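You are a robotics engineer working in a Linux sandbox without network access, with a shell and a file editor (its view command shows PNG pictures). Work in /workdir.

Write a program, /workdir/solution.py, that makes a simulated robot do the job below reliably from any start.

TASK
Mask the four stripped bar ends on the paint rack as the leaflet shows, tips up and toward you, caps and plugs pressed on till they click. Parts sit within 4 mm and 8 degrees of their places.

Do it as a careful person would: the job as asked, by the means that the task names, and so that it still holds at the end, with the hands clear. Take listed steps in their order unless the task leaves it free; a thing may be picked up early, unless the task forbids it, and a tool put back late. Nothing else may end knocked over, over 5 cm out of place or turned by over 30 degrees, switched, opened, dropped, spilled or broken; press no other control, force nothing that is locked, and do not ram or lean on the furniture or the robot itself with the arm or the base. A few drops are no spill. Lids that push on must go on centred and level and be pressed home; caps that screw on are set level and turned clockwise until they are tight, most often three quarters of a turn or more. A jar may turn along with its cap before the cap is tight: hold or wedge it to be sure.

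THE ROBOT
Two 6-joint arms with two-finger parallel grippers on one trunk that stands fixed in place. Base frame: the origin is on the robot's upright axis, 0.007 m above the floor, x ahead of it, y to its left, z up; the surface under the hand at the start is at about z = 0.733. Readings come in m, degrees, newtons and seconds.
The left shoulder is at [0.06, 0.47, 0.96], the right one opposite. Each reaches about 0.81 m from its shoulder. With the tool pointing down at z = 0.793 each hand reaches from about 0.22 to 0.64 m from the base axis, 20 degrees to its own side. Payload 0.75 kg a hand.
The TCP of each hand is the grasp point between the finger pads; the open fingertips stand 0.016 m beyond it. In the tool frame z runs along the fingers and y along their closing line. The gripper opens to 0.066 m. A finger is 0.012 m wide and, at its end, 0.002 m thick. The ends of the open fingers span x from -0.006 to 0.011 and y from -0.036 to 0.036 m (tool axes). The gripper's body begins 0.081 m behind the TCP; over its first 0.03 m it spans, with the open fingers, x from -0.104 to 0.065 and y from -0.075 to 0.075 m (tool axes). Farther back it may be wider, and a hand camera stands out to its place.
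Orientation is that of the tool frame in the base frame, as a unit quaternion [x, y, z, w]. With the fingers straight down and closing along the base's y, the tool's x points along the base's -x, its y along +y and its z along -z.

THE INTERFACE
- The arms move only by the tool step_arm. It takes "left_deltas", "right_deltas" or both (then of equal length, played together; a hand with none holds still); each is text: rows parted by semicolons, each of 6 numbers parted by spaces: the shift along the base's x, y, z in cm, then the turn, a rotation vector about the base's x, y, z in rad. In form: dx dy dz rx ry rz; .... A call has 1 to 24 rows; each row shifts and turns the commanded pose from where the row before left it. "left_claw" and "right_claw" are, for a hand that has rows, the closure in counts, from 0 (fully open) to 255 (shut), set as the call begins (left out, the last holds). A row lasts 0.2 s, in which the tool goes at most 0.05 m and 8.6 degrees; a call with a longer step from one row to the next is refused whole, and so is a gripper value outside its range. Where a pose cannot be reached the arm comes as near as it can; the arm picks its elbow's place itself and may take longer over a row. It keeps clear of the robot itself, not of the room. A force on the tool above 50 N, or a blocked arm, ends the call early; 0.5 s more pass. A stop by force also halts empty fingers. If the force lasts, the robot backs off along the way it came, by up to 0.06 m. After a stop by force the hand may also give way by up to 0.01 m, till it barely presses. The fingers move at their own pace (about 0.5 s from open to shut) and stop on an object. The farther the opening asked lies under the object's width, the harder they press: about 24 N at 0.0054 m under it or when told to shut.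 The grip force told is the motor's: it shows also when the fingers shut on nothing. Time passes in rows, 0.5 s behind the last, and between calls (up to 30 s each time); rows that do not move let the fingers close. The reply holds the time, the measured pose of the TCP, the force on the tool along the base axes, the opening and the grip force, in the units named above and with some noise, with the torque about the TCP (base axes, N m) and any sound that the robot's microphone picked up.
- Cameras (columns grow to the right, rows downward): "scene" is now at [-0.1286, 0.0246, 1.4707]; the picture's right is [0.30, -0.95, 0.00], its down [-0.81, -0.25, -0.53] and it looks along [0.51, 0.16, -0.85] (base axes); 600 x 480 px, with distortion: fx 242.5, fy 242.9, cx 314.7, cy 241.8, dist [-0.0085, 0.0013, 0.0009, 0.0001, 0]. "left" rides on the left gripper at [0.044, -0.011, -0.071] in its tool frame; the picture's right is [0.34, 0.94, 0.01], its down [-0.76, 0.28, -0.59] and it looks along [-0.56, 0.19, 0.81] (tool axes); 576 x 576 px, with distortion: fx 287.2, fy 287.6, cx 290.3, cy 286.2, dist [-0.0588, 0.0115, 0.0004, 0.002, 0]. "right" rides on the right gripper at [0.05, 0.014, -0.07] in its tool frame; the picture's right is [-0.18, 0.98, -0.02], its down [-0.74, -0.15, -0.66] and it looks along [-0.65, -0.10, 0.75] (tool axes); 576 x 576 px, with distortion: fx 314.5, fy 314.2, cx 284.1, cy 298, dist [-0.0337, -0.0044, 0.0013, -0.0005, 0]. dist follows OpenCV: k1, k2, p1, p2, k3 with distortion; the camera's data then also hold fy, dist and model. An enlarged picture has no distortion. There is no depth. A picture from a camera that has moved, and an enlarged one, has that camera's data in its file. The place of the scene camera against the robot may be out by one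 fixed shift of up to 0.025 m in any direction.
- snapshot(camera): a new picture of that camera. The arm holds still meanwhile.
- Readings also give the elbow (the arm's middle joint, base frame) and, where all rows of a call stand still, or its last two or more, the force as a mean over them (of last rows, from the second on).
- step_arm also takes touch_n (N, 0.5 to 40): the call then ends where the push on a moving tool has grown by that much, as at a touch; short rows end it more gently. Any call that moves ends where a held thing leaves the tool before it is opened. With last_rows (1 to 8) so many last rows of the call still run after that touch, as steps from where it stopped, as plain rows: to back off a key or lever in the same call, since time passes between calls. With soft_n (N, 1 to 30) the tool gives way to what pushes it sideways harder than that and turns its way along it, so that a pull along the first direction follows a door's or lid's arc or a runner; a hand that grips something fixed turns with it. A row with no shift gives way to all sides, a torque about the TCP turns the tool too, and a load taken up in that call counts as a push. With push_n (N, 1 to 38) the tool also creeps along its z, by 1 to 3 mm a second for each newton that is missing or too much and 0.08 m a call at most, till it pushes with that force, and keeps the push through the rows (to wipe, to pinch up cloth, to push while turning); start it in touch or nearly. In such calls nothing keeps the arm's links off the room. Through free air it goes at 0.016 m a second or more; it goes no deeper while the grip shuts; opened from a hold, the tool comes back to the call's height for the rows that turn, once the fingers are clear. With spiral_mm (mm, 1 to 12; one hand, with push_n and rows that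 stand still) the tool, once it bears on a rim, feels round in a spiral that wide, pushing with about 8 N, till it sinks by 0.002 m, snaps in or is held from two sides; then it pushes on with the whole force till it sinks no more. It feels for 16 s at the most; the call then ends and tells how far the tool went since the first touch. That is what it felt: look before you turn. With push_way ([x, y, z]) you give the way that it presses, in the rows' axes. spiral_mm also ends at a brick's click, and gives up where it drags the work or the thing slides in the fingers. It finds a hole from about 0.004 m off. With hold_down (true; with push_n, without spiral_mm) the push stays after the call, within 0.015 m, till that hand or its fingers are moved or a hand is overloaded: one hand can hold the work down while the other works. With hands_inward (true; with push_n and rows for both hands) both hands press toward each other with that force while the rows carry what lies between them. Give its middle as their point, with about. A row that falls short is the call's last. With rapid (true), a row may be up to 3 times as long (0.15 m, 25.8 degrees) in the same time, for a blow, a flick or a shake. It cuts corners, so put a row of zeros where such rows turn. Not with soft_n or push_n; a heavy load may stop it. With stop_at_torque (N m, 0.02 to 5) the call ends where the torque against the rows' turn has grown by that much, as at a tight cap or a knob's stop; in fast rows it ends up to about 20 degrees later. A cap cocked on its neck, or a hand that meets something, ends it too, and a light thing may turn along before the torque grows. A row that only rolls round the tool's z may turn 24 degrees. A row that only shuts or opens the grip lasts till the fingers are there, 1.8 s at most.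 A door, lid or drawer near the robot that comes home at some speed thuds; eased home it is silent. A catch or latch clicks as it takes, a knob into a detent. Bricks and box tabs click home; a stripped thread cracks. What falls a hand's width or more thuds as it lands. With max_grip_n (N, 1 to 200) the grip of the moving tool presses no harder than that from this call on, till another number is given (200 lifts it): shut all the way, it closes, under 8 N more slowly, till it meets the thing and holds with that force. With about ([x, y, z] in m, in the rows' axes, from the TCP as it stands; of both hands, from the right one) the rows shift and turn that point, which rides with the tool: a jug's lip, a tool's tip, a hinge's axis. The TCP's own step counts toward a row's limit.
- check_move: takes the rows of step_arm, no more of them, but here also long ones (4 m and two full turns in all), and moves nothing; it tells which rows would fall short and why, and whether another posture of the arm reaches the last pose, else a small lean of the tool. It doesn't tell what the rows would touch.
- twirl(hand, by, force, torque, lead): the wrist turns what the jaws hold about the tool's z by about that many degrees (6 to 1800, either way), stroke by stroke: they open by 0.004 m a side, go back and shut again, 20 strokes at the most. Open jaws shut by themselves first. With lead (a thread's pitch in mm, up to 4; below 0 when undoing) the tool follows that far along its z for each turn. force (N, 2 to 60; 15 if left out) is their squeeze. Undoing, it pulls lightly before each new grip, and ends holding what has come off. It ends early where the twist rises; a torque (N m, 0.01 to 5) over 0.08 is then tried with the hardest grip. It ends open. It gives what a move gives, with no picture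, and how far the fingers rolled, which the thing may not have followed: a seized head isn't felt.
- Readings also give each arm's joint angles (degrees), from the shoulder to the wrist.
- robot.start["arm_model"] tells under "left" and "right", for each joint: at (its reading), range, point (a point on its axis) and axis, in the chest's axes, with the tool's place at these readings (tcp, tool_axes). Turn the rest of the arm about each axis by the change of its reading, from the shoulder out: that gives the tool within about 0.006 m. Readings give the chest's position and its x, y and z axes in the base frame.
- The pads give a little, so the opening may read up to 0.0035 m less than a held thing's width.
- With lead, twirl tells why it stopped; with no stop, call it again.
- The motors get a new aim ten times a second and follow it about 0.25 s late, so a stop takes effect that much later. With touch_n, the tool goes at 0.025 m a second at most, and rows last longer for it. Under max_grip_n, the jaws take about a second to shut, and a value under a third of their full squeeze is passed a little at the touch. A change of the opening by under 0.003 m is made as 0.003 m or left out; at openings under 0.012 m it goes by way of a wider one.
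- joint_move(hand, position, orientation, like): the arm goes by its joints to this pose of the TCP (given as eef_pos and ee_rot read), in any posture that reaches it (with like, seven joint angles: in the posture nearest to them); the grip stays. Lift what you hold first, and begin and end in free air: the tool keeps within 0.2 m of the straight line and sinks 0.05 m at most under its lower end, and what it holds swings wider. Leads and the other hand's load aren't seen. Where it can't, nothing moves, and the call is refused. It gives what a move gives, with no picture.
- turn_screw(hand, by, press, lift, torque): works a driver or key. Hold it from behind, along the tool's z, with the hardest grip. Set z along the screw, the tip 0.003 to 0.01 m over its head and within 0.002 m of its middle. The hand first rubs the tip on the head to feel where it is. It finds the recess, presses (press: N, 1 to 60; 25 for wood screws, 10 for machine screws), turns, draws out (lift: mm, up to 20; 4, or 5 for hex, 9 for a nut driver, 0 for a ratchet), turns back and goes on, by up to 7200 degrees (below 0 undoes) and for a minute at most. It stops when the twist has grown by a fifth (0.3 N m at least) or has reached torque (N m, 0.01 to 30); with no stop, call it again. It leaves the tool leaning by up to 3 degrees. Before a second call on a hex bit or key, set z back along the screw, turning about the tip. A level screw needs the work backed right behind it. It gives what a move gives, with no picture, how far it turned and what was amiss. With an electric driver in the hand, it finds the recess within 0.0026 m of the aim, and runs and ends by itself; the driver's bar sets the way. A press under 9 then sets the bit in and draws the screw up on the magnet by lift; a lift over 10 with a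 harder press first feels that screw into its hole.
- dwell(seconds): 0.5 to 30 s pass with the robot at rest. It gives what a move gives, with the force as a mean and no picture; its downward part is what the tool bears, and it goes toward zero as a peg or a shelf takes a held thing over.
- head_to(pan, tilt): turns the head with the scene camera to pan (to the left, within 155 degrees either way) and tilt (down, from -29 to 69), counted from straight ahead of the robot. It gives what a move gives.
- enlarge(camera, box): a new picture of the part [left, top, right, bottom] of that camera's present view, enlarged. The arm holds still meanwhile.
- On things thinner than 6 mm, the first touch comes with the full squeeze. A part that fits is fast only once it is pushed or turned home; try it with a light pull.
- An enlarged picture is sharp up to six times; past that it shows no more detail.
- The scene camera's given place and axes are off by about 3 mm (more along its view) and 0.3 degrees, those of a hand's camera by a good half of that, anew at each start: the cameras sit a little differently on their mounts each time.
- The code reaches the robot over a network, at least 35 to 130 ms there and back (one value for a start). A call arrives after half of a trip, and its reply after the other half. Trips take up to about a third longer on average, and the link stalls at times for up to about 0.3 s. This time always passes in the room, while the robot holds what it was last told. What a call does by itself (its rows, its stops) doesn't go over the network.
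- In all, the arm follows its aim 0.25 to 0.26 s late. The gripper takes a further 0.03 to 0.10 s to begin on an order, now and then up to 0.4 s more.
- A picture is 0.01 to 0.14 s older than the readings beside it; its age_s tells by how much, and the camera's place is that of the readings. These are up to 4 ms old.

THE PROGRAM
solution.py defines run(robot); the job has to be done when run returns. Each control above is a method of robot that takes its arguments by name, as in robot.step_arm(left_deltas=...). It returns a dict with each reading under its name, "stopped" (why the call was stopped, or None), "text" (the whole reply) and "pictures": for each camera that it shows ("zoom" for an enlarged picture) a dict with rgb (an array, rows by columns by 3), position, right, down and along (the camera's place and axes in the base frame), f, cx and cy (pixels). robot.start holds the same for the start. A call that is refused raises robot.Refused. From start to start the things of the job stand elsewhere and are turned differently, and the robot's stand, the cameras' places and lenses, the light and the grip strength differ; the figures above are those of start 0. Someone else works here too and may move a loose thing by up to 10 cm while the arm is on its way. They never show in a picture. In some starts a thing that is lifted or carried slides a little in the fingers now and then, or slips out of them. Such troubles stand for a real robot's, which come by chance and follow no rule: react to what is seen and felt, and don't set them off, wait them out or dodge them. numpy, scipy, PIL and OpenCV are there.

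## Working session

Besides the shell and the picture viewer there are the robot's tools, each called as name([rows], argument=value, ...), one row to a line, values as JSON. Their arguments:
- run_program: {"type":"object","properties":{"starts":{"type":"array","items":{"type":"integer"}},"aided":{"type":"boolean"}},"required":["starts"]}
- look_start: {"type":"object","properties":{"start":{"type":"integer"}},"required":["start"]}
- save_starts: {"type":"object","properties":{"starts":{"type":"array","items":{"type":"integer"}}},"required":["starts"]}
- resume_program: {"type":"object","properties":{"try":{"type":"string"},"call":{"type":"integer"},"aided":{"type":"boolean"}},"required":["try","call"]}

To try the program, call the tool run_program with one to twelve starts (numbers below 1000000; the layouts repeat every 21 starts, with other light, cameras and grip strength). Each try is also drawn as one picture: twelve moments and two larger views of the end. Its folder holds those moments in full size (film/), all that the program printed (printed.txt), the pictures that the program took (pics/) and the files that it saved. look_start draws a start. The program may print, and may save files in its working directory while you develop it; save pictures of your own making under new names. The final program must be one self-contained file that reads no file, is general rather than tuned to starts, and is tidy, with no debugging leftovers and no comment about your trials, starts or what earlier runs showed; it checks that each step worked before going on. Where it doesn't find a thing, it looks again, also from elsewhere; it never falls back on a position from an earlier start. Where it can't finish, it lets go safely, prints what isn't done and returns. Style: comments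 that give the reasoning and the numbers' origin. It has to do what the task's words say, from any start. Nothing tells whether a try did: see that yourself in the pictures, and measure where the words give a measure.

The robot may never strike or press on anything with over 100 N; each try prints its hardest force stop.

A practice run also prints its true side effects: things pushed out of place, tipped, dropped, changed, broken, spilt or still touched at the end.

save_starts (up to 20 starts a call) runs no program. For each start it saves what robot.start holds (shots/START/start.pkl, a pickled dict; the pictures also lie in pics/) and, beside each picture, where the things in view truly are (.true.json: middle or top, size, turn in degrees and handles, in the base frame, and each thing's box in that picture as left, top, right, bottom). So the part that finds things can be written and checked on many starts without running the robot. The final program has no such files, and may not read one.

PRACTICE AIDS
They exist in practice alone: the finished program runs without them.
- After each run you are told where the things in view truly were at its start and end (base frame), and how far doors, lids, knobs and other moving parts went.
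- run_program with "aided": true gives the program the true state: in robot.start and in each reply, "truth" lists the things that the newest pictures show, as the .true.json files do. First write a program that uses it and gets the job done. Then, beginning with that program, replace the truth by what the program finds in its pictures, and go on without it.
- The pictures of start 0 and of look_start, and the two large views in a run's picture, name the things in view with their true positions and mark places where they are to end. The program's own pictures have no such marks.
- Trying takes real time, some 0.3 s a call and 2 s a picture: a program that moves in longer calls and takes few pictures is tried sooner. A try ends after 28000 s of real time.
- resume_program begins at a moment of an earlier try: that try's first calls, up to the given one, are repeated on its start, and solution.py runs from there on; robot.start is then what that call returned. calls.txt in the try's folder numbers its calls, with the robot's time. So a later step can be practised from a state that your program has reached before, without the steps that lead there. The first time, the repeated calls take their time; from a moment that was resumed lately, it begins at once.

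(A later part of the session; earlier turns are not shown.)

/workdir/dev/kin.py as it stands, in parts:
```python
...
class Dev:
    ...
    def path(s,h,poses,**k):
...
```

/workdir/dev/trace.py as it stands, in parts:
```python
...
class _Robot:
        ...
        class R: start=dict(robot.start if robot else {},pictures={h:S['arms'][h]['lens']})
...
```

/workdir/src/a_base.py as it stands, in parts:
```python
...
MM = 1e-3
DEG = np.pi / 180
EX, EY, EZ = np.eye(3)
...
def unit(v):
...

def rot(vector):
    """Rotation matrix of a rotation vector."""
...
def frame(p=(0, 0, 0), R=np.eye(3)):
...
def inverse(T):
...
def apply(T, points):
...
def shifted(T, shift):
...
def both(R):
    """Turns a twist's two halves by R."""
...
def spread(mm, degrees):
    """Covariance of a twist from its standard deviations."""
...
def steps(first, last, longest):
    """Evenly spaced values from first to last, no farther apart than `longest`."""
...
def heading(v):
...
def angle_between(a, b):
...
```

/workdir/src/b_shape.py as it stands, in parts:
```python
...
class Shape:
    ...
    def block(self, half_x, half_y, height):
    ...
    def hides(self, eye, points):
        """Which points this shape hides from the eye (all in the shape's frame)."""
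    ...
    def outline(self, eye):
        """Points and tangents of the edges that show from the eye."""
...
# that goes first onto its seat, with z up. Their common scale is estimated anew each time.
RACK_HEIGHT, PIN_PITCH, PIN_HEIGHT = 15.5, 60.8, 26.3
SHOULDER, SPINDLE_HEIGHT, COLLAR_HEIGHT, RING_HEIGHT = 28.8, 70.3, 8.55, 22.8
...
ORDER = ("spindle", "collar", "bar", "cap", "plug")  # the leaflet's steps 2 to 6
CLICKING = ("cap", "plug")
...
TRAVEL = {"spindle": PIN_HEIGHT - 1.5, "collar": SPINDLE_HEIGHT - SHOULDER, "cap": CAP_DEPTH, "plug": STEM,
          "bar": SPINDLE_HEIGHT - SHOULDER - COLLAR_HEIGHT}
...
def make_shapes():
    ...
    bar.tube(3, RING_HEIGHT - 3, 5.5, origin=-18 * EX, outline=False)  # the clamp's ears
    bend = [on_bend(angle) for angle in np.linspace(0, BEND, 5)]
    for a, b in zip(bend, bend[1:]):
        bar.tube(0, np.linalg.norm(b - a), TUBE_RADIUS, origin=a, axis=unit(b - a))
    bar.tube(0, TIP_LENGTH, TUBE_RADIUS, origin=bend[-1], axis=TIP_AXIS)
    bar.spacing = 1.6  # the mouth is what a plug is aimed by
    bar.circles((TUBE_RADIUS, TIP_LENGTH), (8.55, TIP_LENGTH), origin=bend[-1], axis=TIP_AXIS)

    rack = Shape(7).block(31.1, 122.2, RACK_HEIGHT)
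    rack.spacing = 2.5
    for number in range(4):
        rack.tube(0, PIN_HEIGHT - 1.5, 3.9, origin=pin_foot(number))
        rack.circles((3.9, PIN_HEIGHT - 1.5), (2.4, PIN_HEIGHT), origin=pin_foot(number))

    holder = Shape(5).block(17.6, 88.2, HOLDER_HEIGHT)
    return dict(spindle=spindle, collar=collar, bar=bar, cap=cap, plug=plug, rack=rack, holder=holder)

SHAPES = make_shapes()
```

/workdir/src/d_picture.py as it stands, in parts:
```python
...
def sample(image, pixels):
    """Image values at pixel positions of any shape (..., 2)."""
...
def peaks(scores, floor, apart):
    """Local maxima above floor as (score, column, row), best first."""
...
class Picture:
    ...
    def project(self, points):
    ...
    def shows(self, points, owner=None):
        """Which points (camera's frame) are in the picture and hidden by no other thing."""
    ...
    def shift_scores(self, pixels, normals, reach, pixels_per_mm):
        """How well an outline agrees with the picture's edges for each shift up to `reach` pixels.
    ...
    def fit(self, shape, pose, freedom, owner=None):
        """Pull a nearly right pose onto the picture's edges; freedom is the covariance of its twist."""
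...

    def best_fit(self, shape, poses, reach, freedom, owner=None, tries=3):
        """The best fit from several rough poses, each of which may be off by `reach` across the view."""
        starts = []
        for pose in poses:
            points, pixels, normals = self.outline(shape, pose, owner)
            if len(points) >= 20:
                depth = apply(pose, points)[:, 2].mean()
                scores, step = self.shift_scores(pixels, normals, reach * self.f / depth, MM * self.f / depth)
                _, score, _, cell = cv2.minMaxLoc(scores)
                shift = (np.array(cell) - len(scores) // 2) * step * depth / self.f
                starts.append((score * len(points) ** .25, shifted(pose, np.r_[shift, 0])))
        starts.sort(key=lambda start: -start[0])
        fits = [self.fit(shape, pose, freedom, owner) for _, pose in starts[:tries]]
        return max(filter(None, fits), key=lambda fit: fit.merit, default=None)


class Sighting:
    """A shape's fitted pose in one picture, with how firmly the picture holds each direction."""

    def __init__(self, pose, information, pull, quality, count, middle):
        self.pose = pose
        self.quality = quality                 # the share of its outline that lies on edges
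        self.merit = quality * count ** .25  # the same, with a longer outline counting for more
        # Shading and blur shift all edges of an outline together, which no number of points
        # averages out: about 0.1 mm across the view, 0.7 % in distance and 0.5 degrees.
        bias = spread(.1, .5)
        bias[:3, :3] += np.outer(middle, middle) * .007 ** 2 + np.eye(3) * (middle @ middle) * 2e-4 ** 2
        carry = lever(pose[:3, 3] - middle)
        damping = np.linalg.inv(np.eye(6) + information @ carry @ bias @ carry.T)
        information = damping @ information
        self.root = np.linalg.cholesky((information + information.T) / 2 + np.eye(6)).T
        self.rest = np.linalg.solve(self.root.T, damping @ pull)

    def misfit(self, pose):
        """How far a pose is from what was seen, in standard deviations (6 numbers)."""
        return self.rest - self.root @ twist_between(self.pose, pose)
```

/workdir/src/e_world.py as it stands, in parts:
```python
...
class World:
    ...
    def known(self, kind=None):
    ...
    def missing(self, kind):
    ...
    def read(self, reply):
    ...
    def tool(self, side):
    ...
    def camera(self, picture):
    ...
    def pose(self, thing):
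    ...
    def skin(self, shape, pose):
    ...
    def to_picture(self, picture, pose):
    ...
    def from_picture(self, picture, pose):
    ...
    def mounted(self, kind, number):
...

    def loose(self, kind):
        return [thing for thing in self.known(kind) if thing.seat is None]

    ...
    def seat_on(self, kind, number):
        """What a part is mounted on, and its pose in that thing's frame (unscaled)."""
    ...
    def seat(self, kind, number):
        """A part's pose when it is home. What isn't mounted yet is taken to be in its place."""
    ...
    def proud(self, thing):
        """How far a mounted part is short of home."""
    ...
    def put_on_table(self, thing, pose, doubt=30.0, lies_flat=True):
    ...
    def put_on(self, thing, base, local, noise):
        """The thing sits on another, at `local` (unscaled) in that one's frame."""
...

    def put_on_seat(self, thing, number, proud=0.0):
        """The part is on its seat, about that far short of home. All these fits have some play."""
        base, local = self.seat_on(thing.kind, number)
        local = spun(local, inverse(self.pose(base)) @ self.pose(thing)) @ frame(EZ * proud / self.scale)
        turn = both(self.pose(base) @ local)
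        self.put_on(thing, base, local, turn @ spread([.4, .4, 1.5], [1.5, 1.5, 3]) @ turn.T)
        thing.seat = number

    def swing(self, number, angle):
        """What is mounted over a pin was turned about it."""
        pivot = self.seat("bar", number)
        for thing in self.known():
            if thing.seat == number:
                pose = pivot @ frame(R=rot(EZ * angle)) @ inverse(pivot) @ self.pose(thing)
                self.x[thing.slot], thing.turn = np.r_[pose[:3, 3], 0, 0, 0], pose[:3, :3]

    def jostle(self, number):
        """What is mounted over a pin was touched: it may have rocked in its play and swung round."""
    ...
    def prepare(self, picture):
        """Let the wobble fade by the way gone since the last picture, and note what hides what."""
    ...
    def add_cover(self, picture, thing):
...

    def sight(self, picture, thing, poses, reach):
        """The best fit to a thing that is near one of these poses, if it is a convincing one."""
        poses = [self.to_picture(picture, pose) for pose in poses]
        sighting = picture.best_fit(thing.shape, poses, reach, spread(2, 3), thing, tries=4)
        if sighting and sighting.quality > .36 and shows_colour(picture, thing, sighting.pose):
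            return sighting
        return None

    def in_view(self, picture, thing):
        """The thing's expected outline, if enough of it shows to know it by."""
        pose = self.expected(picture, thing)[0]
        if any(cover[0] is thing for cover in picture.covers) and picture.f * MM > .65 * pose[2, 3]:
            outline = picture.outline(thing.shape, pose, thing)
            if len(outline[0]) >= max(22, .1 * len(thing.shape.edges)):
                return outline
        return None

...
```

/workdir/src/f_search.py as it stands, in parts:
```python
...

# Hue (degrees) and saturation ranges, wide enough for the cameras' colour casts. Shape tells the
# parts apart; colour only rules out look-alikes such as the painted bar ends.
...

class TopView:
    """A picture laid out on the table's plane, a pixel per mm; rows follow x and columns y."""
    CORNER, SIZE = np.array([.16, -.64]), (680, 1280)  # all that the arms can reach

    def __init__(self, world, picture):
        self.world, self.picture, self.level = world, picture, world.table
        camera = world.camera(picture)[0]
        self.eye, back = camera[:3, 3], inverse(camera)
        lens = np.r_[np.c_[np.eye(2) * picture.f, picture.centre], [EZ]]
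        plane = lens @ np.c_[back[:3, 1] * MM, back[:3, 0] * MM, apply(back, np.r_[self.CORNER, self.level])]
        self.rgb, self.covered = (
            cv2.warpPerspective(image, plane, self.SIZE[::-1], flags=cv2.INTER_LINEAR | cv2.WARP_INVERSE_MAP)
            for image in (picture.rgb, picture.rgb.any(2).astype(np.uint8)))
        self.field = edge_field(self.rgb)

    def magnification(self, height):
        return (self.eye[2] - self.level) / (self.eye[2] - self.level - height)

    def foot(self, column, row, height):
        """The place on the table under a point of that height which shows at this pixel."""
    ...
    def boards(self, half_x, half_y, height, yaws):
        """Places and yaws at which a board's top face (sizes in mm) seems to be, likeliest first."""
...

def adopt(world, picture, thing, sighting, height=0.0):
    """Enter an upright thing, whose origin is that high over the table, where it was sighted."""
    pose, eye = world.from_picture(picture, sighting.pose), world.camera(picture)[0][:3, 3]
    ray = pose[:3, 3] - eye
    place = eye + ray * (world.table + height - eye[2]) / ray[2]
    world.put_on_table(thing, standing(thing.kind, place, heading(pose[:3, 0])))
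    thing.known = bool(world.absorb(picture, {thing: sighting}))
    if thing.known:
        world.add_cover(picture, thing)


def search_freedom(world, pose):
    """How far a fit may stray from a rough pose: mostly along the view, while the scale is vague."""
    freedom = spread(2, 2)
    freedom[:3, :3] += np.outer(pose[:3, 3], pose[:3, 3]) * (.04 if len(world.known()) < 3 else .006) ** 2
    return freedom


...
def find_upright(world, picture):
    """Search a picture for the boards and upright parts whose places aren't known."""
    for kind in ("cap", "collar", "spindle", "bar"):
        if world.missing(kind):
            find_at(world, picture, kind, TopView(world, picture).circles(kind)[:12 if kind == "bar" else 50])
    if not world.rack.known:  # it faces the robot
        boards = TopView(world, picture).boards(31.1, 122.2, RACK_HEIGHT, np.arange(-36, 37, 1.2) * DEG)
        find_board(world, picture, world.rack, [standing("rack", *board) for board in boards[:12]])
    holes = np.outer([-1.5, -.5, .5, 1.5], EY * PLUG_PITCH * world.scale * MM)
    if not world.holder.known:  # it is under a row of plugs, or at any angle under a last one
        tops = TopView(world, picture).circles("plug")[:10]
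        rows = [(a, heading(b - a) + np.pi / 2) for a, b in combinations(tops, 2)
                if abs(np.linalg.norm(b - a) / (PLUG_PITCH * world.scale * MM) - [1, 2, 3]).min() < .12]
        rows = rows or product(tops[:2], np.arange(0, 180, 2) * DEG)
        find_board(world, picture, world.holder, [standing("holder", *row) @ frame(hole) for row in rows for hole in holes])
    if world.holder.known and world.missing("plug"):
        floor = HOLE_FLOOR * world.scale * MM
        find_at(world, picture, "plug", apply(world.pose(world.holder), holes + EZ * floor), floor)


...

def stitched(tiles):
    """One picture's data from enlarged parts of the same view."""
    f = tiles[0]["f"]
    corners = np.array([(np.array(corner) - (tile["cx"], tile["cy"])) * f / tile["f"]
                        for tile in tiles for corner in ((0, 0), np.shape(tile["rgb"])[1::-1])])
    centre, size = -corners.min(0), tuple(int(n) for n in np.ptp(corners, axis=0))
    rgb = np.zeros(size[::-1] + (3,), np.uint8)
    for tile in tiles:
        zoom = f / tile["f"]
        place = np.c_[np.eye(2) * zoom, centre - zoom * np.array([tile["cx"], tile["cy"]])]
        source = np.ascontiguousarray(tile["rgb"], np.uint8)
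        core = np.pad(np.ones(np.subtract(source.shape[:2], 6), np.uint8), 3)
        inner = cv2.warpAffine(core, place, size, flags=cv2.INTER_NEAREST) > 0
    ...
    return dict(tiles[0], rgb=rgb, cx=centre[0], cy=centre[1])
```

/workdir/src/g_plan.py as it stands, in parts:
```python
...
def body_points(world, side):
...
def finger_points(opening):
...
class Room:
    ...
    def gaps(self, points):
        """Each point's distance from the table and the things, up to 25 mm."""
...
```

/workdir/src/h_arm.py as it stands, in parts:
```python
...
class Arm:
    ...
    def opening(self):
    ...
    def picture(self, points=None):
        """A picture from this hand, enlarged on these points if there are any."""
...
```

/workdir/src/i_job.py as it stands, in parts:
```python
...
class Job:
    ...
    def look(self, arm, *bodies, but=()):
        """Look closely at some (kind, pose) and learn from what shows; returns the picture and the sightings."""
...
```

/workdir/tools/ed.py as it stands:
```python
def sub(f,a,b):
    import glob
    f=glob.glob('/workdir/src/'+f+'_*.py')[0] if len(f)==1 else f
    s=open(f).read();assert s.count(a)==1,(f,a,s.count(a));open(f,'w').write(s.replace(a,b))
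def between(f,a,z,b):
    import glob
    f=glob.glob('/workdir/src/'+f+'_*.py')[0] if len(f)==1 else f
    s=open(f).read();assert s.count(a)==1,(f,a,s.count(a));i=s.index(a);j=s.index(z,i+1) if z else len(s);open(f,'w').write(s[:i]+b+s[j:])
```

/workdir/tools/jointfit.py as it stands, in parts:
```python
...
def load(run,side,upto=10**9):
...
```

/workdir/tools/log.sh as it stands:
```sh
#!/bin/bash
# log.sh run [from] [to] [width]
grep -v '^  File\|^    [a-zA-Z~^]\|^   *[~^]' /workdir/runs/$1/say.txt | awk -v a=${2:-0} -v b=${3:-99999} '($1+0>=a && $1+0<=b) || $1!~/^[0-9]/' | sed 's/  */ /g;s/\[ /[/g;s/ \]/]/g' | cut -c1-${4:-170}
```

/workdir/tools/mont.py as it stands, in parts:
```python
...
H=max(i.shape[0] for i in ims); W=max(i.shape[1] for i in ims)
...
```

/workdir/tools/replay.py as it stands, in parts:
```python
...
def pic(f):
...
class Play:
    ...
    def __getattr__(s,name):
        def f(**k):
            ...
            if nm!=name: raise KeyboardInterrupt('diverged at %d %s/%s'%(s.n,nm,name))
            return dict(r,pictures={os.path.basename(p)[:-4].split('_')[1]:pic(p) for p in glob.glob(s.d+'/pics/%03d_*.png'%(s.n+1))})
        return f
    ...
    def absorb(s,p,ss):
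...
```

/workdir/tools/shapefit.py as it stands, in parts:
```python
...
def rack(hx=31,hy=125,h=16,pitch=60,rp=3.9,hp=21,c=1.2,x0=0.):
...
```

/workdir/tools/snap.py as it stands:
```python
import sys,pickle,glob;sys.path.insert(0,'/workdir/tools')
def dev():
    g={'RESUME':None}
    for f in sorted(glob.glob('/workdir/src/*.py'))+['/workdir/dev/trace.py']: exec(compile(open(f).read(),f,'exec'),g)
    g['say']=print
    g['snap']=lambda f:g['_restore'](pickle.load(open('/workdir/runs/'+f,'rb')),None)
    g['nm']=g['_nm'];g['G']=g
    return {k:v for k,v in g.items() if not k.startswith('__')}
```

```bash
cd /workdir && python - <<'E'
exec(open('tools/ed.py').read())
sub('tools/replay.py',"""            return dict(r,pictures={os.path.basename(p)[:-4].split('_')[1]:pic(p) for p in glob.glob(s.d+'/pics/%03d_*.png'%(s.n+1))})""",
"""            if name not in('enlarge','snapshot'): return dict(r,pictures={})
            F=sorted(glob.glob(s.d+'/pics/*.png'),key=lambda p:int(os.path.basename(p).split('_')[0]));p=F[-1-sum(l[0] in('enlarge','snapshot') for l in s.L[s.n:])]
            return dict(r,pictures={os.path.basename(p)[:-4].split('_')[1]:pic(p)})""")
E
export OMP_NUM_THREADS=1; (for s in 0 1 2 4; do python tools/replay.py 020_start$s; done > tmp/r1.txt 2>&1 &  for s in 5 6 7 8; do python tools/replay.py 020_start$s; done > tmp/r2.txt 2>&1; wait); grep -v 'Trying\|^ \|^$' tmp/r1.txt tmp/r2.txt | cut -c1-120
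python - <<'E'
import pickle,glob,cv2,numpy as np
np.set_printoptions(suppress=True,linewidth=200)
C=[c for f in glob.glob('/workdir/data/rep/*/cols.pkl') for c in pickle.load(open(f,'rb'))]
for k in('spindle','collar','bar','cap','plug'):
  for cam in(0,1):
    A=np.array([cv2.cvtColor(np.float32(np.median(c[4].reshape(-1,3),0)).reshape(1,1,3)/255,cv2.COLOR_RGB2HSV)[0,0] for c in C if c[0]==k and (c[1]=='scene')==cam and c[3]>.5]);A[:,0]=(A[:,0]+60)%360-60
    print(k,'scene' if cam else 'hand ',len(A),*[np.percentile(A[:,i],[0,2,50,98,100]).round(2 if i else 0) for i in range(3)])
E
```

```text
tmp/r1.txt:RuntimeError: missing
tmp/r1.txt:020_start0 169
tmp/r1.txt:RuntimeError: missing
tmp/r1.txt:020_start1 421
tmp/r1.txt:020_start2 319
tmp/r1.txt:020_start4 475
tmp/r2.txt:RuntimeError: missing
tmp/r2.txt:020_start5 584
tmp/r2.txt:RuntimeError: missing
tmp/r2.txt:020_start6 173
tmp/r2.txt:020_start7 860
tmp/r2.txt:020_start8 241
spindle hand  799 [ 8. 20. 29. 37. 46.] [0.12 0.35 0.53 0.67 0.72] [0.11 0.18 0.29 0.55 0.72]
spindle scene 130 [14. 18. 33. 38. 39.] [0.28 0.31 0.5  0.6  0.62] [0.26 0.27 0.32 0.52 0.52]
collar hand  514 [ 30. 117. 174. 189. 197.] [0.07 0.15 0.5  0.7  0.73] [0.1  0.12 0.23 0.42 0.46]
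collar scene 145 [ 15.  31. 168. 189. 190.] [0.06 0.07 0.43 0.51 0.53] [0.22 0.23 0.3  0.39 0.46]
bar hand  525 [-12.   9.  27.  47. 104.] [0.01 0.08 0.21 0.39 0.47] [0.22 0.31 0.4  0.52 0.62]
bar scene 205 [ 9. 14. 24. 46. 52.] [0.07 0.09 0.21 0.27 0.33] [0.34 0.34 0.43 0.55 0.55]
cap hand  341 [ 6. 10. 22. 30. 39.] [0.34 0.59 0.76 0.87 0.92] [0.17 0.28 0.56 0.77 0.87]
cap scene 160 [10. 11. 24. 27. 29.] [0.66 0.67 0.74 0.83 0.83] [0.49 0.49 0.66 0.79 0.8 ]
plug hand  301 [31. 36. 45. 51. 53.] [0.45 0.51 0.71 0.91 0.95] [0.16 0.24 0.52 0.78 0.93]
plug scene 159 [36. 37. 47. 50. 51.] [0.55 0.6  0.72 0.82 0.85] [0.43 0.47 0.62 0.72 0.8 ]
```

```bash
cd /workdir && tools/log.sh 020_start7 391 620 175 | grep 'PLAN\|travel\|sight bar\|MISS.*bar\|slide\|press' | cut -c1-150; python tools/mont.py tmp/m.jpg 4 0.5 $(for n in 428 442 480 523 576 578 591 602; do ls runs/020_start7/o0$n.jpg; done)
```

```text
 391 678.0 sight bar3 q 0.49 [-0.7 0.1 0.4] [0.2 1.9 0.3]
 391 678.0 PLAN (cap2,carry(right 1.2 pitch 24 from [0.331 0.079 0.734] to [0.593 -0.111 0.815]),0) cpu 1.0
 392 684.5 travel right [0.331 0.078 0.802] [0.5 -1. 0.7] [0.3 0.2 0.4] q [63. 47. 70. 3. 39. -5.] cpu 0.0
 400 697.9 travel right [0.589 -0.112 0.864] [-1. 2. 2.6] [0.1 -0.1 0.3] q [35. 48. 56. -1. 51. 1.] cpu 0.0
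 413 713.7 slide 6.5/1.5 5.1/0.1 5.1/0.1 4.0/0.7* 1.2/1.3* 0.0/1.3*
 417 718.2 press cap2
 418 720.3 travel right [0.594 -0.11 0.875] [-0.2 0.6 -2.2] [-0.3 0.2 0.1] q [34. 45. 62. 0. 42. -1.] cpu 0.0
 421 723.7 slide 3.8/1.7
 428 731.0 press cap2
 429 733.5 travel right [0.596 -0.109 0.874] [1.1 -1.6 2.] [-0.3 -0.4 -0.4] q [34. 50. 50. -0. 57. -1.] cpu 0.0
 434 739.5 slide 2.5/1.6 2.1/0.7 2.1/0.8
 442 747.9 PLAN (cap3,carry(left 1.5 pitch 32 from [0.388 -0.011 0.734] to [0.599 0.074 0.815]),3) cpu 0.9
 443 754.4 travel right [0.3 -0.45 1.044] [-0.3 2.1 2.4] [0.2 -0.5 0.3] q [5. -23. 115. 0. 87. 5.] cpu 0.0
 444 759.3 travel left [0.388 -0.009 0.802] [-1.2 0.9 -3.7] [0.6 0.5 -0.] q [-50. 42. 83. -34. 33. 59.] cpu 0.0
 451 771.6 travel left [0.596 0.076 0.865] [1.2 -0.5 0.6] [0.4 -0.2 -0.1] q [-36. 51. 53. 1. 45. 2.] cpu 0.1
 463 785.9 slide 6.9/0.3 4.5/0.1 4.2/0.6 0.3/0.2*
 467 791.2 press cap3
 468 793.4 travel left [0.599 0.073 0.875] [-1. 0.5 -1.3] [0.3 0. 0.3] q [-36. 51. 51. -1. 47. 3.] cpu 0.0
 471 796.9 slide 0.4/0.5
 480 806.5 PLAN (cap1,carry(left 1.8 pitch 48 from [0.371 0.185 0.734] to [0.597 0.012 0.815]),2) cpu 0.7
 482 815.2 travel left [0.368 0.188 0.801] [-3.8 0.2 -0.5] [0.3 0.3 -0.2] q [-43. 21. 139. -2. -27. 1.] cpu 0.1
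 492 828.8 see left spindle3:75/3 cap3:80/2 bar0:62/5 bar1:76/4 spindle2:72/0 spindle1:75/5 collar2:59/3 collar0:57/20 MISS bar3 wob [0.7 -0. 0.4] [0.
 494 837.0 travel left [0.591 0.015 0.862] [-0.2 -0.1 -1.5] [0.1 0.1 -0.2] q [-45. 53. 57. 36. 28. -46.] cpu 0.1
 504 849.6 slide 8.5/0.8 7.4/1.0 8.5/1.8 4.7/1.6* 0.9/1.0*
 508 854.3 press cap1
 509 857.8 travel left [0.595 0.014 0.874] [-2.3 2.8 -7.2] [1. 0.8 -0.1] q [-40. 55. 46. -1. 40. 3.] cpu 0.0
 512 861.1 slide 1.7/0.6
 523 873.2 PLAN (cap0,carry(right 2.0 pitch 40 from [0.479 0.014 0.733] to [0.596 -0.049 0.814]),1) cpu 0.5
 525 880.2 travel left [0.3 0.45 1.044] [0.3 -0.5 4.5] [0.1 -0.4 -0.4] q [-5. -23. 115. 0. 87. -5.] cpu 0.0
 527 886.7 travel right [0.476 0.014 0.801] [0.6 1.6 1.3] [0.6 -0.2 -0.2] q [59. 58. 54. -43. 53. 82.] cpu 0.0
 539 902.4 see right spindle3:54/1 collar3:42/0 MISS bar3,bar1 wob [-0.1 -0.4 -0.1] [0. -0. -0.1]
 541 909.3 travel right [0.592 -0.053 0.863] [2.2 -0. 2.7] [0.5 -0.1 0.] q [36. 49. 60. 15. 32. -22.] cpu 0.1
 555 927.5 slide 10.9/1.3 6.7/1.0* 6.6/0.9* 4.9/0.6* 4.8/0.3*
 572 950.7 slide 7.4/1.0 6.7/0.1 5.5/1.0* 5.4/0.8* 1.2/0.5* 1.2/0.4* 1.1/0.5*
 576 955.1 press cap0
 577 957.6 travel right [0.594 -0.05 0.874] [1.6 0.5 1.7] [0.1 -0.3 0.1] q [39. 48. 58. -3. 34. 4.] cpu 0.0
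 581 962.3 slide 1.3/0.3
 591 972.9 PLAN (plug1,carry(left 1.2 pitch 0 from [0.542 0.218 0.738] to [0.492 0.02 0.82]),2) cpu 0.2
 592 978.6 travel right [0.3 -0.45 1.044] [0.5 0.3 3.5] [0.2 -0.4 -0.] q [5. -23. 115. 0. 87. 5.] cpu 0.0
 593 983.8 travel left [0.546 0.216 0.813] [1.5 0.1 -3.1] [0.2 0.3 0.3] q [-28. 50. 60. 0. 71. 1.] cpu 0.0
 601 999.2 travel left [0.445 0.024 0.855] [-0.5 1.7 -1.2] [-0.2 0.1 0.4] q [-62. 41. 83. 65. 45. 77.] cpu 0.1
 602 999.2 see left spindle2:52/1 bar0:86/1 MISS bar3 wob [0.6 0.2 0.1] [0.1 -0. -0.]
 602 999.2 sight bar1 None None
 604 1007.5 travel left [0.382 0.148 0.784] [0.9 -0.3 1.2] [0.3 0.3 -0.2] q [-45. 35. 93. 0. 52. 3.] cpu 0.0
 610 1019.6 travel left [0.3 0.45 1.043] [-0.5 -1.6 2.4] [0.1 -0.4 -0.3] q [-5. -23. 115. 0. 87. -5.] cpu 0.0
 616 1019.6 sight bar2 q 0.79 [0.6 -0.2 0.8] [-0.2 0.7 -0.5]
 616 1019.6 sight bar3 q 0.37 [0.5 -0.6 1.] [-0.5 0.1 -2.5]
 616 1019.6 sight bar3 q 0.75 [1.3 -0.5 2.] [0.3 0.9 -17.8]
 616 1019.6 sight bar0 q 0.79 [1.7 -0.2 0.1] [-0.9 -0.7 -0.1]
 616 1019.6 sight bar1 q 0.55 [0.1 -1.6 -0.] [-4.1 0.4 -12.9]
 617 1026.5 travel right [0.542 -0.047 0.858] [-1.3 -0.5 -3.3] [-0.1 0.4 0.1] q [46. 50. 56. -21. 51. 79.] cpu 0.0
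```

View /workdir/tmp/m.jpg

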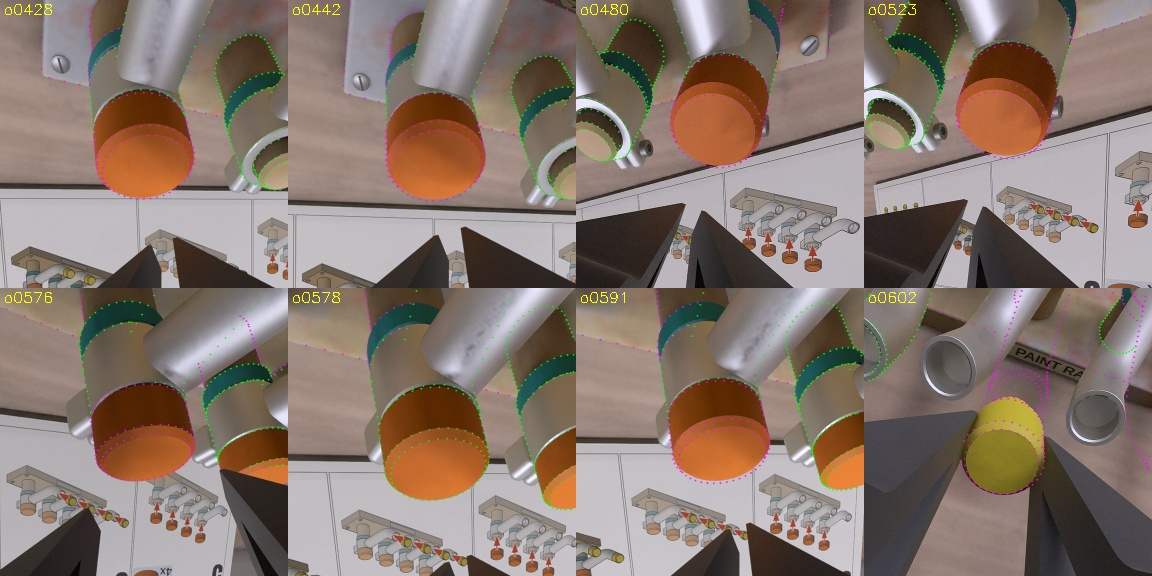

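```bash
cd /workdir && cat > tools/rep.py <<'E'
# offline: J,args=at('020_start7','inspect0479') -> Job with the current code, fed by the recorded try
import sys,os,pickle,glob;sys.path.insert(0,'/workdir/tools')
from snap import *
from replay import Play
G=dev()['G'];globals().update({k:v for k,v in G.items() if not k.startswith('_')})
os.makedirs('/workdir/tmp/o',exist_ok=True);os.chdir('/workdir/tmp/o')
def quiet(): G['say']=lambda *a:None;G['_overlay']=lambda *a:None
def at(run,name):
    f='/workdir/data/rep/%s/%s.pkl'%(run,name);S=pickle.load(open(f if os.path.exists(f) else '/workdir/runs/%s/%s.pkl'%(run,name),'rb'));J=G['_restore'](S,Play(run,S['n']))
    return J,[J.arms[a] if isinstance(a,str) else J.world.things[a] if isinstance(a,int) else a for a in S.get('args',[])]
E
cat > tmp/t.py <<'E'
import sys;sys.path.insert(0,'/workdir/tools')
from rep import *
quiet()
for n in(427,441,466,479,507,522,575,590):
    J,(arm,t)=at('020_start7','inspect%04d'%n);W=J.world;bar=W.mounted('bar',t.seat)
    p,_=J.look(arm,(t.kind,W.pose(t)),but=[bar]);pv=W.seat('bar',t.seat);R=[]
    for y in range(-24,25,3):
        s=p.best_fit(bar.shape,[W.to_picture(p,pv@frame(R=rot(EZ*y*DEG)@rot(EY*2*DEG)))],.001,spread(1,2),bar);R.append(round(s.quality*100) if s else 0)
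    print(n,nm(t),t.seat,R)
E
export OMP_NUM_THREADS=1; python tmp/t.py
```

```text
427 cap2 0 [53, 53, 53, 57, 58, 59, 61, 62, 80, 79, 66, 63, 64, 59, 61, 60, 57]
441 cap2 0 [54, 49, 55, 59, 60, 60, 63, 89, 87, 70, 69, 67, 59, 53, 60, 61, 51]
466 cap3 3 [68, 64, 67, 67, 70, 70, 74, 86, 86, 85, 65, 64, 67, 61, 61, 61, 58]
479 cap3 3 [70, 74, 73, 75, 74, 77, 79, 87, 87, 90, 71, 68, 70, 73, 71, 71, 65]
507 cap1 2 [85, 88, 80, 83, 85, 83, 82, 88, 89, 80, 81, 85, 80, 77, 78, 84, 74]
522 cap1 2 [68, 70, 72, 74, 74, 69, 79, 80, 81, 70, 75, 72, 63, 64, 58, 66, 62]
575 cap0 1 [61, 88, 85, 79, 66, 65, 67, 62, 68, 67, 62, 60, 64, 61, 59, 57, 58]
590 cap0 1 [65, 65, 88, 88, 67, 68, 68, 67, 69, 64, 66, 65, 64, 60, 57, 57, 56]
```

```bash
cd /workdir && cat > tools/gaps.py <<'E'
# gaps.py run snapshot from to : modelled gap of the hand at each logged pose
import sys;sys.path.insert(0,'/workdir/tools')
from rep import *
run=sys.argv[1];J,_=at(run,sys.argv[2]);W=J.world;L=J.robot.L
for n in range(int(sys.argv[3]),int(sys.argv[4])+1):
    name,k,r=L[n-1]
    if name!='step_arm': continue
    h='left' if 'left_deltas' in k else 'right';W.read(r);T=W.tool(h)[0];H=np.vstack([finger_points(W.opening[h]),body_points(W,h)]);o=[]
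    for t in W.known():
        d=cKDTree(W.skin(t.shape,W.pose(t))).query(apply(T,H))[0]
        if d.min()<.025: o.append('%s %.1f @%s'%(nm(t),d.min()/MM,(H[d.argmin()]/MM).round()))
    print(n,h[0],T[:3,3].round(3),'rows',k[h+'_deltas'].count(';')+1,*o)
E
python tools/gaps.py 020_start7 s0523 524 541; python tools/mont.py tmp/m.jpg 2 0.7 runs/020_start7/o0528.jpg runs/020_start7/o0539.jpg
```

```text
524 l [0.301 0.449 1.048] rows 24
525 l [0.3   0.449 1.048] rows 1
526 r [0.476 0.011 0.801] rows 24 bar3 10.6 @[-15. -39. -20.] bar0 19.8 @[-15.  39. -20.] bar1 7.8 @[-13.  24. -16.]
527 r [0.476 0.016 0.802] rows 2 bar3 14.1 @[-15. -39. -20.] bar0 16.5 @[-15.  39. -20.] bar1 11.6 @[-11.  24. -10.]
529 r [0.475 0.012 0.753] rows 10 bar3 15.8 @[-26. -49. -55.] cap0 2.9 @[10. 21. 16.] bar0 22.4 @[-26.  49. -55.] bar1 24.3 @[-25.  28. -52.]
530 r [0.477 0.016 0.758] rows 3 bar3 14.1 @[-24. -48. -48.] cap0 3.0 @[ 10. -21.  16.] bar0 17.9 @[-24.  48. -48.] bar1 23.1 @[-25.  28. -52.]
531 r [0.475 0.012 0.752] rows 3 bar3 15.8 @[-26. -49. -55.] cap0 3.1 @[10. 21. 16.] bar0 23.0 @[-26.  49. -55.] bar1 24.8 @[-26.  28. -55.]
532 r [0.478 0.015 0.759] rows 3 bar3 13.5 @[-24. -48. -48.] cap0 3.6 @[ 10. -21.  16.] bar0 17.5 @[-24.  48. -48.] bar1 22.6 @[-25.  28. -52.]
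533 r [0.475 0.013 0.753] rows 3 bar3 15.8 @[-26. -49. -55.] cap0 4.2 @[10. 21. 16.] bar0 22.3 @[-26.  49. -55.] bar1 24.8 @[-26.  28. -55.]
534 r [0.477 0.015 0.757] rows 3 bar3 14.2 @[-24. -48. -48.] cap0 3.7 @[ 10. -21.  16.] bar0 18.7 @[-24.  48. -48.] bar1 23.1 @[-25.  28. -52.]
535 r [0.477 0.015 0.757] rows 3 bar3 14.4 @[-24. -48. -48.] cap0 3.5 @[ 10. -21.  16.] bar0 18.9 @[-24.  48. -48.] bar1 23.5 @[-25.  28. -52.]
536 r [0.476 0.014 0.755] rows 3 bar3 14.9 @[-24. -48. -48.] cap0 4.7 @[10. 21. 16.] bar0 20.5 @[-26.  49. -55.] bar1 23.8 @[-25.  28. -52.]
537 r [0.476 0.014 0.755] rows 2 bar3 17.7 @[-26. -43. -55.] cap0 0.3 @[  2. -16.   9.] bar0 23.3 @[-26.  43. -55.] bar1 20.4 @[-25.  22. -52.]
538 r [0.475 0.012 0.795] rows 9 bar3 15.7 @[-15. -34. -20.] bar0 23.8 @[-15.  34. -20.] bar1 6.6 @[-13.  19. -16.]
540 r [ 0.596 -0.052  0.868] rows 24
541 r [ 0.595 -0.053  0.865] rows 2 spindle2 24.8 @[10. 16. 16.]
```

View /workdir/tmp/m.jpg

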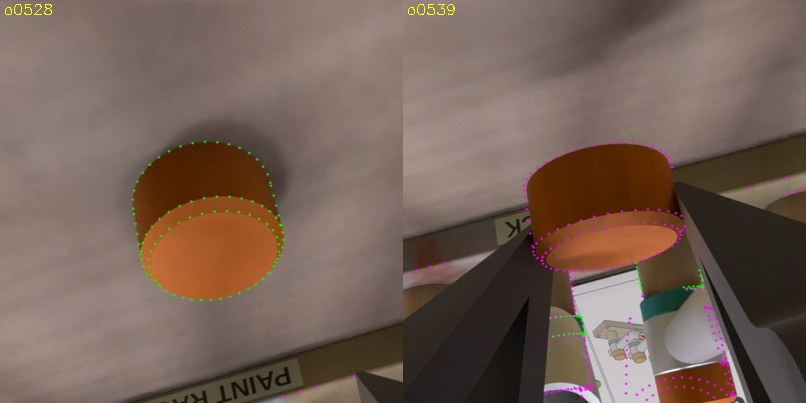

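```bash
cd /workdir && cp -r src data/src_ctx5 && python - <<'E'
import sys;sys.path.insert(0,'/workdir/tools')
from snap import *;globals().update(dev())
for k in ORDER:
    S=SHAPES[k].skin;c=S.mean(0);H=ConvexHull(S);rng=np.random.default_rng(0);out=[]
    V=S[H.vertices]-c
    for i in range(150):
        d=unit(rng.normal(size=3))
        for a in [.05]*80+[.01]*30+[.002]*20: D=unit(np.vstack([d,d+a*unit(rng.normal(size=(60,3)))]));d=D[(V@D.T).max(0).argmin()]
        out.append(tuple((d if k=='bar' else np.r_[np.hypot(*d[:2]),0,d[2]]).round(2 if k!='bar' else 1)+0.))
        if k=='bar' and i<8: print(d.round(3))
    print(k,(c/MM).round(1),[(tuple(map(float,a)),b) for a,b in Counter(out).most_common(6)])
E
```

```text
spindle [-0.  -0.  34.6] [((1.0, 0.0, 0.08), 139), ((0.0, 0.0, -1.0), 7), ((0.0, 0.0, 1.0), 4)]
collar [-0.   0.   4.3] [((0.0, 0.0, -1.0), 56), ((0.0, 0.0, 1.0), 47), ((1.0, 0.0, 0.0), 47)]
[-0.18   0.     0.984]
[-0.18  -0.     0.984]
[ 0.015 -0.001 -1.   ]
[ 0.075 -0.993 -0.089]
[ 0.075 -0.993 -0.089]
[-0.18  -0.     0.984]
[-0.18  -0.     0.984]
[ 0.075  0.993 -0.089]
bar [51.9  0.  15.2] [((0.1, 1.0, -0.1), 48), ((0.1, -1.0, -0.1), 41), ((0.0, 0.0, -1.0), 30), ((-0.2, 0.0, 1.0), 28), ((0.1, 0.6, -0.8), 2), ((-0.1, 0.5, 0.8), 1)]
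cap [-0.  -0.   9.2] [((1.0, 0.0, 0.0), 65), ((0.0, 0.0, 1.0), 47), ((0.0, 0.0, -1.0), 38)]
plug [-0.  -0.  14.6] [((1.0, 0.0, 0.0), 124), ((0.0, 0.0, 1.0), 18), ((0.0, 0.0, -1.0), 8)]
```

```bash
cd /workdir && python - <<'E'
exec(open('tools/ed.py').read())
# ---- picture
between('d','    def best_fit(','\n\nclass Sighting','''    def best_fit(self, shape, poses, reach, freedom, owner=None, tries=3):
        """The best fit from several rough poses, each of which may be off by `reach` across the view."""
        starts, best = [], None
        for choice, pose in enumerate(poses):
            points, pixels, normals = self.outline(shape, pose, owner)
            if len(points) >= 20:
                depth = apply(pose, points)[:, 2].mean()
                scores, step = self.shift_scores(pixels, normals, reach * self.f / depth, MM * self.f / depth)
                _, score, _, cell = cv2.minMaxLoc(scores)
                shift = (np.array(cell) - len(scores) // 2) * step * depth / self.f
                starts.append((score * len(points) ** .25, choice, shifted(pose, np.r_[shift, 0])))
        for _, choice, pose in sorted(starts, reverse=True)[:tries]:
            sighting = self.fit(shape, pose, freedom, owner)
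            if sighting and not (best and best.merit >= sighting.merit):
                best, sighting.choice = sighting, choice
        return best
''')
sub('d','''        self.quality = quality                 # the share of its outline that lies on edges
        self.merit = quality * count ** .25  # the same, with a longer outline counting for more
''','''        self.choice = 0                      # which of the rough poses it was fitted from
        self.quality = quality               # the share of its outline that lies on edges
        self.merit = quality * count ** .25  # the same, with a longer outline counting for more
''')
# ---- world
between('e','    def put_on_seat(','    def swing(','''    def put_on_seat(self, thing, number, pose):
        """The part is on its seat, at about this pose. All these fits have some play."""
        base = self.seat_on(thing.kind, number)[0]
        local = inverse(self.pose(base)) @ pose
        cocked = angle_between(pose[:3, 2], self.seat(thing.kind, number)[:3, 2]) > 5 * DEG
        noise = spread(2, 5) if cocked else spread([.4, .4, 2], [1.5, 1.5, 3])
        self.put_on(thing, base, frame(local[:3, 3] / self.scale, local[:3, :3]), both(pose) @ noise @ both(pose).T)
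        thing.seat = number

''')
sub('e','''    def loose(self, kind):''','''    def is_covered(self, thing):
        """Whether another part is mounted on top of this one."""
        return (thing.seat is not None and thing.kind not in CLICKING
                and any(self.mounted(kind, thing.seat) for kind in ORDER[ORDER.index(thing.kind) + 1:]))

    def loose(self, kind):''')
between('e','    def sight(','    def in_view(','''    def sight(self, picture, thing, poses, reach, freedom=spread(2, 3), floor=.45):
        """The best fit to a thing that is near one of these poses, if its quality is over the floor."""
        poses = [self.to_picture(picture, pose) for pose in poses]
        sighting = picture.best_fit(thing.shape, poses, reach, freedom, thing, tries=4 + len(poses) // 50)
        if sighting and sighting.quality > floor and shows_colour(picture, thing, sighting.pose):
            return sighting
        return None

''')
# ---- search
between('f','# Hue (degrees)','class TopView','''# Hue (degrees) and saturation ranges of the parts' tops, wide enough for the cameras' colour casts.
# Shape tells the parts apart; colour only rules out look-alikes such as the painted bar ends.
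COLOURS = {"collar": ((150, 215), (.25, 1)), "cap": ((-5, 36), (.45, 1)), "plug": ((37, 70), (.45, 1)),
           "spindle": ((8, 55), (.15, .65)), "bar": ((-60, 300), (0, .3))}
# The circles on top of an upright part: their height and radii, and a radius with plain colour (mm).
TOP_CIRCLES = {"collar": (8.5, (16, 11.5), 14), "cap": (14, (15.5,), 7), "plug": (25.5, (10.3,), 5),
               "spindle": (69, (9.8,), 4), "bar": (RING_HEIGHT, (16, 11), 13.5)}
# Which way is down in a part's own frame when it lies on its side: the faces of its convex hull.
ON_SIDE = {"spindle": [(1, 0, .08)], "collar": [], "cap": [EX], "plug": [EX],
           "bar": [(.075, .993, -.089), (.075, -.993, -.089)]}


def has_colour(kind, rgb, slack=0):
    """Which of these colours (... x 3) a part of that kind may have. Its shaded sides need a slack of 1."""
    hue, saturation, value = cv2.cvtColor(np.float32(rgb).reshape(-1, 1, 3) / 255, cv2.COLOR_RGB2HSV)[:, 0].T
    hue = (hue + 60) % 360 - 60
    (hue_low, hue_high), (low, high) = COLOURS[kind] + slack * np.array([[-7, 7], [-.12, .18]])
    return ((hue >= hue_low) & (hue <= hue_high) & (saturation >= low) & (saturation <= high)
            & (value > (.18 if kind == "bar" else 0)))


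def shows_colour(picture, thing, pose):
    """Whether the picture has a part's colour where it would show at this pose."""
    points = thing.shape.skin[::7]
    points = apply(pose, points[~thing.shape.hides(inverse(pose)[:3, 3], points)])
    pixels = picture.project(points[picture.shows(points, thing)])
    return len(pixels) > 0 and has_colour(thing.kind, sample(picture.smooth, pixels), slack=1).mean() > .45


def standing(kind, place, yaw=0.0):
    """The pose of a thing that stands upright at that place."""
    if kind == "bar":  # its ring is taller than its tube, so it tips forward a little
        return frame(place + .3 * MM * EZ, rot(EZ * yaw) @ rot(EY * 1.1 * DEG))
    return frame(place, rot(EZ * yaw))


def lying(world, kind, place, down, yaw_step):
    """The poses, at all yaws, of a part that rests on that place with `down` (own frame) downward."""
    tip = rot(unit(np.cross(down, -EZ) + 1e-9 * EY) * angle_between(np.array(down), -EZ))
    skin = world.skin(SHAPES[kind], frame(R=tip))
    centred = frame(-np.r_[skin[:, :2].mean(0), skin[:, 2].min()], tip)
    yaws = np.arange(0, 360, yaw_step) if kind == "bar" or abs(tip[2, 2]) < .999 else [0]
    return [frame(place, rot(EZ * yaw * DEG)) @ centred for yaw in yaws]


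''')
sub('f','''            for image in (picture.rgb, picture.rgb.any(2).astype(np.uint8)))
''','''            for image in (picture.rgb, picture.rgb.any(2).astype(np.uint8)))
        rows, columns = np.ogrid[:self.SIZE[0], :self.SIZE[1]]
        behind = plane[2, 0] * columns + plane[2, 1] * rows + plane[2, 2] < .02
        self.rgb[behind] = self.covered[behind] = 0
''')
between('f','''

def adopt(''','def search_freedom','''
    def strays(self, kind, bare):
        """Places where something of that kind's colour shows on what was bare, likeliest first."""
        explained = np.zeros(self.SIZE, np.uint8)
        for thing in self.world.known():
            pose = self.world.pose(thing)
            points = thing.shape.skin if thing.kind in ORDER else thing.shape.edges[:, :3]
            for pixel in self.pixels(apply(pose, points * self.world.scale)).clip(-9999, 9999):
                cv2.circle(explained, (int(pixel[0]), int(pixel[1])), 5, 1, -1)
        coloured = cv2.dilate(np.uint8(has_colour(kind, self.rgb, slack=.5).reshape(self.SIZE)), np.ones((5, 5)))
        open_ground = cv2.resize(bare, self.SIZE[::-1]) & cv2.erode(self.covered, np.ones((9, 9))) & (1 - explained)
        scores = cv2.GaussianBlur(np.hypot(*self.field) ** 2 * coloured * open_ground, (0, 0), 12)
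        return [self.foot(column, row, 12 * MM) for _, column, row in peaks(scores, .03, 20)]


def adopt(world, picture, thing, sighting, floor=0.0):
    """Enter a thing on its line of sight, where it rests that high over the table or on the rack."""
    pose, eye = world.from_picture(picture, sighting.pose), world.camera(picture)[0][:3, 3]
    upright = thing.kind not in ORDER or pose[2, 2] > np.cos(10 * DEG)
    if upright:
        pose = standing(thing.kind, pose[:3, 3], heading(pose[:3, 0]))
    lowest = (world.skin(thing.shape, pose)[:, 2].min() if thing.kind in ORDER else pose[2, 3]) - world.table
    ray, top = pose[:3, 3] - eye, RACK_HEIGHT * world.scale * MM
    low, high = (shifted(pose, ray * (level - lowest) / ray[2]) for level in (floor, top))
    on_rack = is_over_rack(world, thing, high) and (is_over_rack(world, thing, low) or lowest > top / 2)
    world.put_on_table(thing, high if on_rack else low, lies_flat=upright)
    thing.known = bool(world.absorb(picture, {thing: sighting}))
    if thing.known:
        world.add_cover(picture, thing)


def is_over_rack(world, thing, pose):
    if thing.kind not in ORDER or not world.rack.known:
        return False
    middle = apply(inverse(world.pose(world.rack)), world.skin(thing.shape, pose).mean(0))
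    return (abs(middle[:2]) < np.array(RACK_HALF) * world.scale * MM).all()


''')
sub('f','boards(31.1, 122.2, RACK_HEIGHT,','boards(*RACK_HALF, RACK_HEIGHT,')
sub('b','block(31.1, 122.2, RACK_HEIGHT)','block(*RACK_HALF, RACK_HEIGHT)')
sub('b','RACK_HEIGHT, PIN_PITCH, PIN_HEIGHT = 15.5, 60.8, 26.3','RACK_HALF, RACK_HEIGHT, PIN_PITCH, PIN_HEIGHT = (31.1, 122.2), 15.5, 60.8, 26.3')
sub('f','''def stitched(tiles):''','''def find_fallen(world, picture, thing, bare):
    """Search a picture for a part that lies on any of its faces or, failing that, leans on something."""
    kind, places = thing.kind, TopView(world, picture).strays(thing.kind, bare)
    if kind == "bar":
        leaning_ways = [rot(EX * roll * DEG) @ [slope, 0, -1] for roll in range(-120, 121, 30) for slope in (-.25, 0, .25)]
    else:
        leaning_ways = [rot(EY * tilt * DEG) @ -EZ for tilt in range(15, 91 if kind == "collar" else 180, 15)]
    reach = np.ptp(thing.shape.skin, axis=0).max() / 3 + 10 * MM
    for downs, count in (([-EZ, *ON_SIDE[kind]] + [EZ] * (kind != "collar"), 6), (leaning_ways, 2)):
        sightings = []
        for place in places[:count]:
            poses = [pose for down in downs for pose in lying(world, kind, place, down, 12 if reach < .03 else 5)]
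            sightings.append(world.sight(picture, thing, poses, reach, spread(8, 8), .5))
        if any(sightings):
            return adopt(world, picture, thing, max(filter(None, sightings), key=lambda sighting: sighting.merit))


def find_on_seat(world, picture, thing, number, swing=6):
    """Look for a part anywhere along a seat or cocked at its mouth, a bar end swung by up to so many degrees."""
    kind = thing.kind
    seat, travel = world.seat(kind, number), TRAVEL[kind] * world.scale * MM
    offsets = [frame(EZ * proud) for proud in steps(0, travel, 3 * MM)]
    offsets += [frame(EZ * (travel - depth * MM), rot(rot(EZ * way * DEG) @ EY * tilt * DEG))
                for depth in (1, 5) for tilt in (8, 16) for way in ((0,) if kind == "bar" else range(0, 360, 45))]
    poses = [seat @ frame(R=rot(EZ * yaw * DEG)) @ offset
             for yaw in (steps(-swing, swing, 4) if kind == "bar" else (0,)) for offset in offsets]
    sighting = world.sight(picture, thing, poses, 3 * MM)
    if sighting:
        seen = inverse(seat) @ world.from_picture(picture, sighting.pose)
        straight = seat @ frame(EZ * (inverse(seat) @ poses[sighting.choice])[2, 3], rot(EZ * heading(seen[:3, 0])))
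        world.put_on_seat(thing, number, poses[sighting.choice] if seen[2, 2] < np.cos(6 * DEG) else straight)
    thing.known = bool(sighting and world.absorb(picture, {thing: sighting}))
    thing.home = thing.known and world.proud(thing) < 2.8 * MM
    return thing.known


def find_swung(world, picture, thing, swing):
    """Look for a mounted bar end, or its plug, that may have swung by up to so many degrees."""
    pivot, yaws = world.seat("bar", thing.seat), steps(-swing, swing, 2.5) * DEG
    poses = [pivot @ frame(R=rot(EZ * yaw)) @ inverse(pivot) @ world.pose(thing) for yaw in yaws]
    sighting = world.sight(picture, thing, poses, 4 * MM)
    if not sighting:
        return False
    world.swing(thing.seat, yaws[sighting.choice])
    world.jostle(thing.seat)
    found = bool(world.absorb(picture, {thing: sighting}))
    world.prepare(picture)
    return found


def find_missing(world, picture, bare):
    """Search a picture for all whose place isn't known: on the open seats, upright, and fallen."""
    for kind, number in product(ORDER, range(4)):
        base = world.seat_on(kind, number)[0]
        if world.missing(kind) and base and base.known and not world.mounted(kind, number):
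            find_on_seat(world, picture, world.missing(kind)[0], number, 40)
    world.prepare(picture)
    find_upright(world, picture)
    for kind in ORDER:
        for thing in world.missing(kind):
            find_fallen(world, picture, thing, bare)


def stitched(tiles):''')
E
python tools/brief.py -v 020_start7 | wc -l; python - <<'E'
import sys;sys.path.insert(0,'/workdir/tools')
from snap import *;globals().update(dev())
J=snap('../data/w9.pkl');W=J.world
for t in W.known(): print(nm(t),W.pose(t)[:2,3].round(3),end='; ')
print(heading(W.pose(W.rack)[:3,0])/DEG)
E
```

```text
23
rack2 [0.576 0.01 ]; holder3 [0.557 0.181]; spindle0 [0.43  0.131]; collar1 [0.702 0.25 ]; bar2 [ 0.556 -0.224]; cap3 [ 0.337 -0.226]; plug0 [0.616 0.15 ]; spindle1 [ 0.504 -0.096]; collar2 [0.518 0.077]; bar3 [0.328 0.227]; cap0 [ 0.335 -0.163]; plug1 [0.494 0.211]; spindle2 [ 0.365 -0.01 ]; collar3 [0.453 0.042]; bar0 [ 0.534 -0.158]; cap1 [ 0.422 -0.036]; plug2 [0.576 0.171]; spindle3 [0.422 0.294]; collar0 [ 0.277 -0.008]; bar1 [0.599 0.258]; cap2 [0.633 0.045]; plug3 [0.535 0.191]; -9.441628078728954
```

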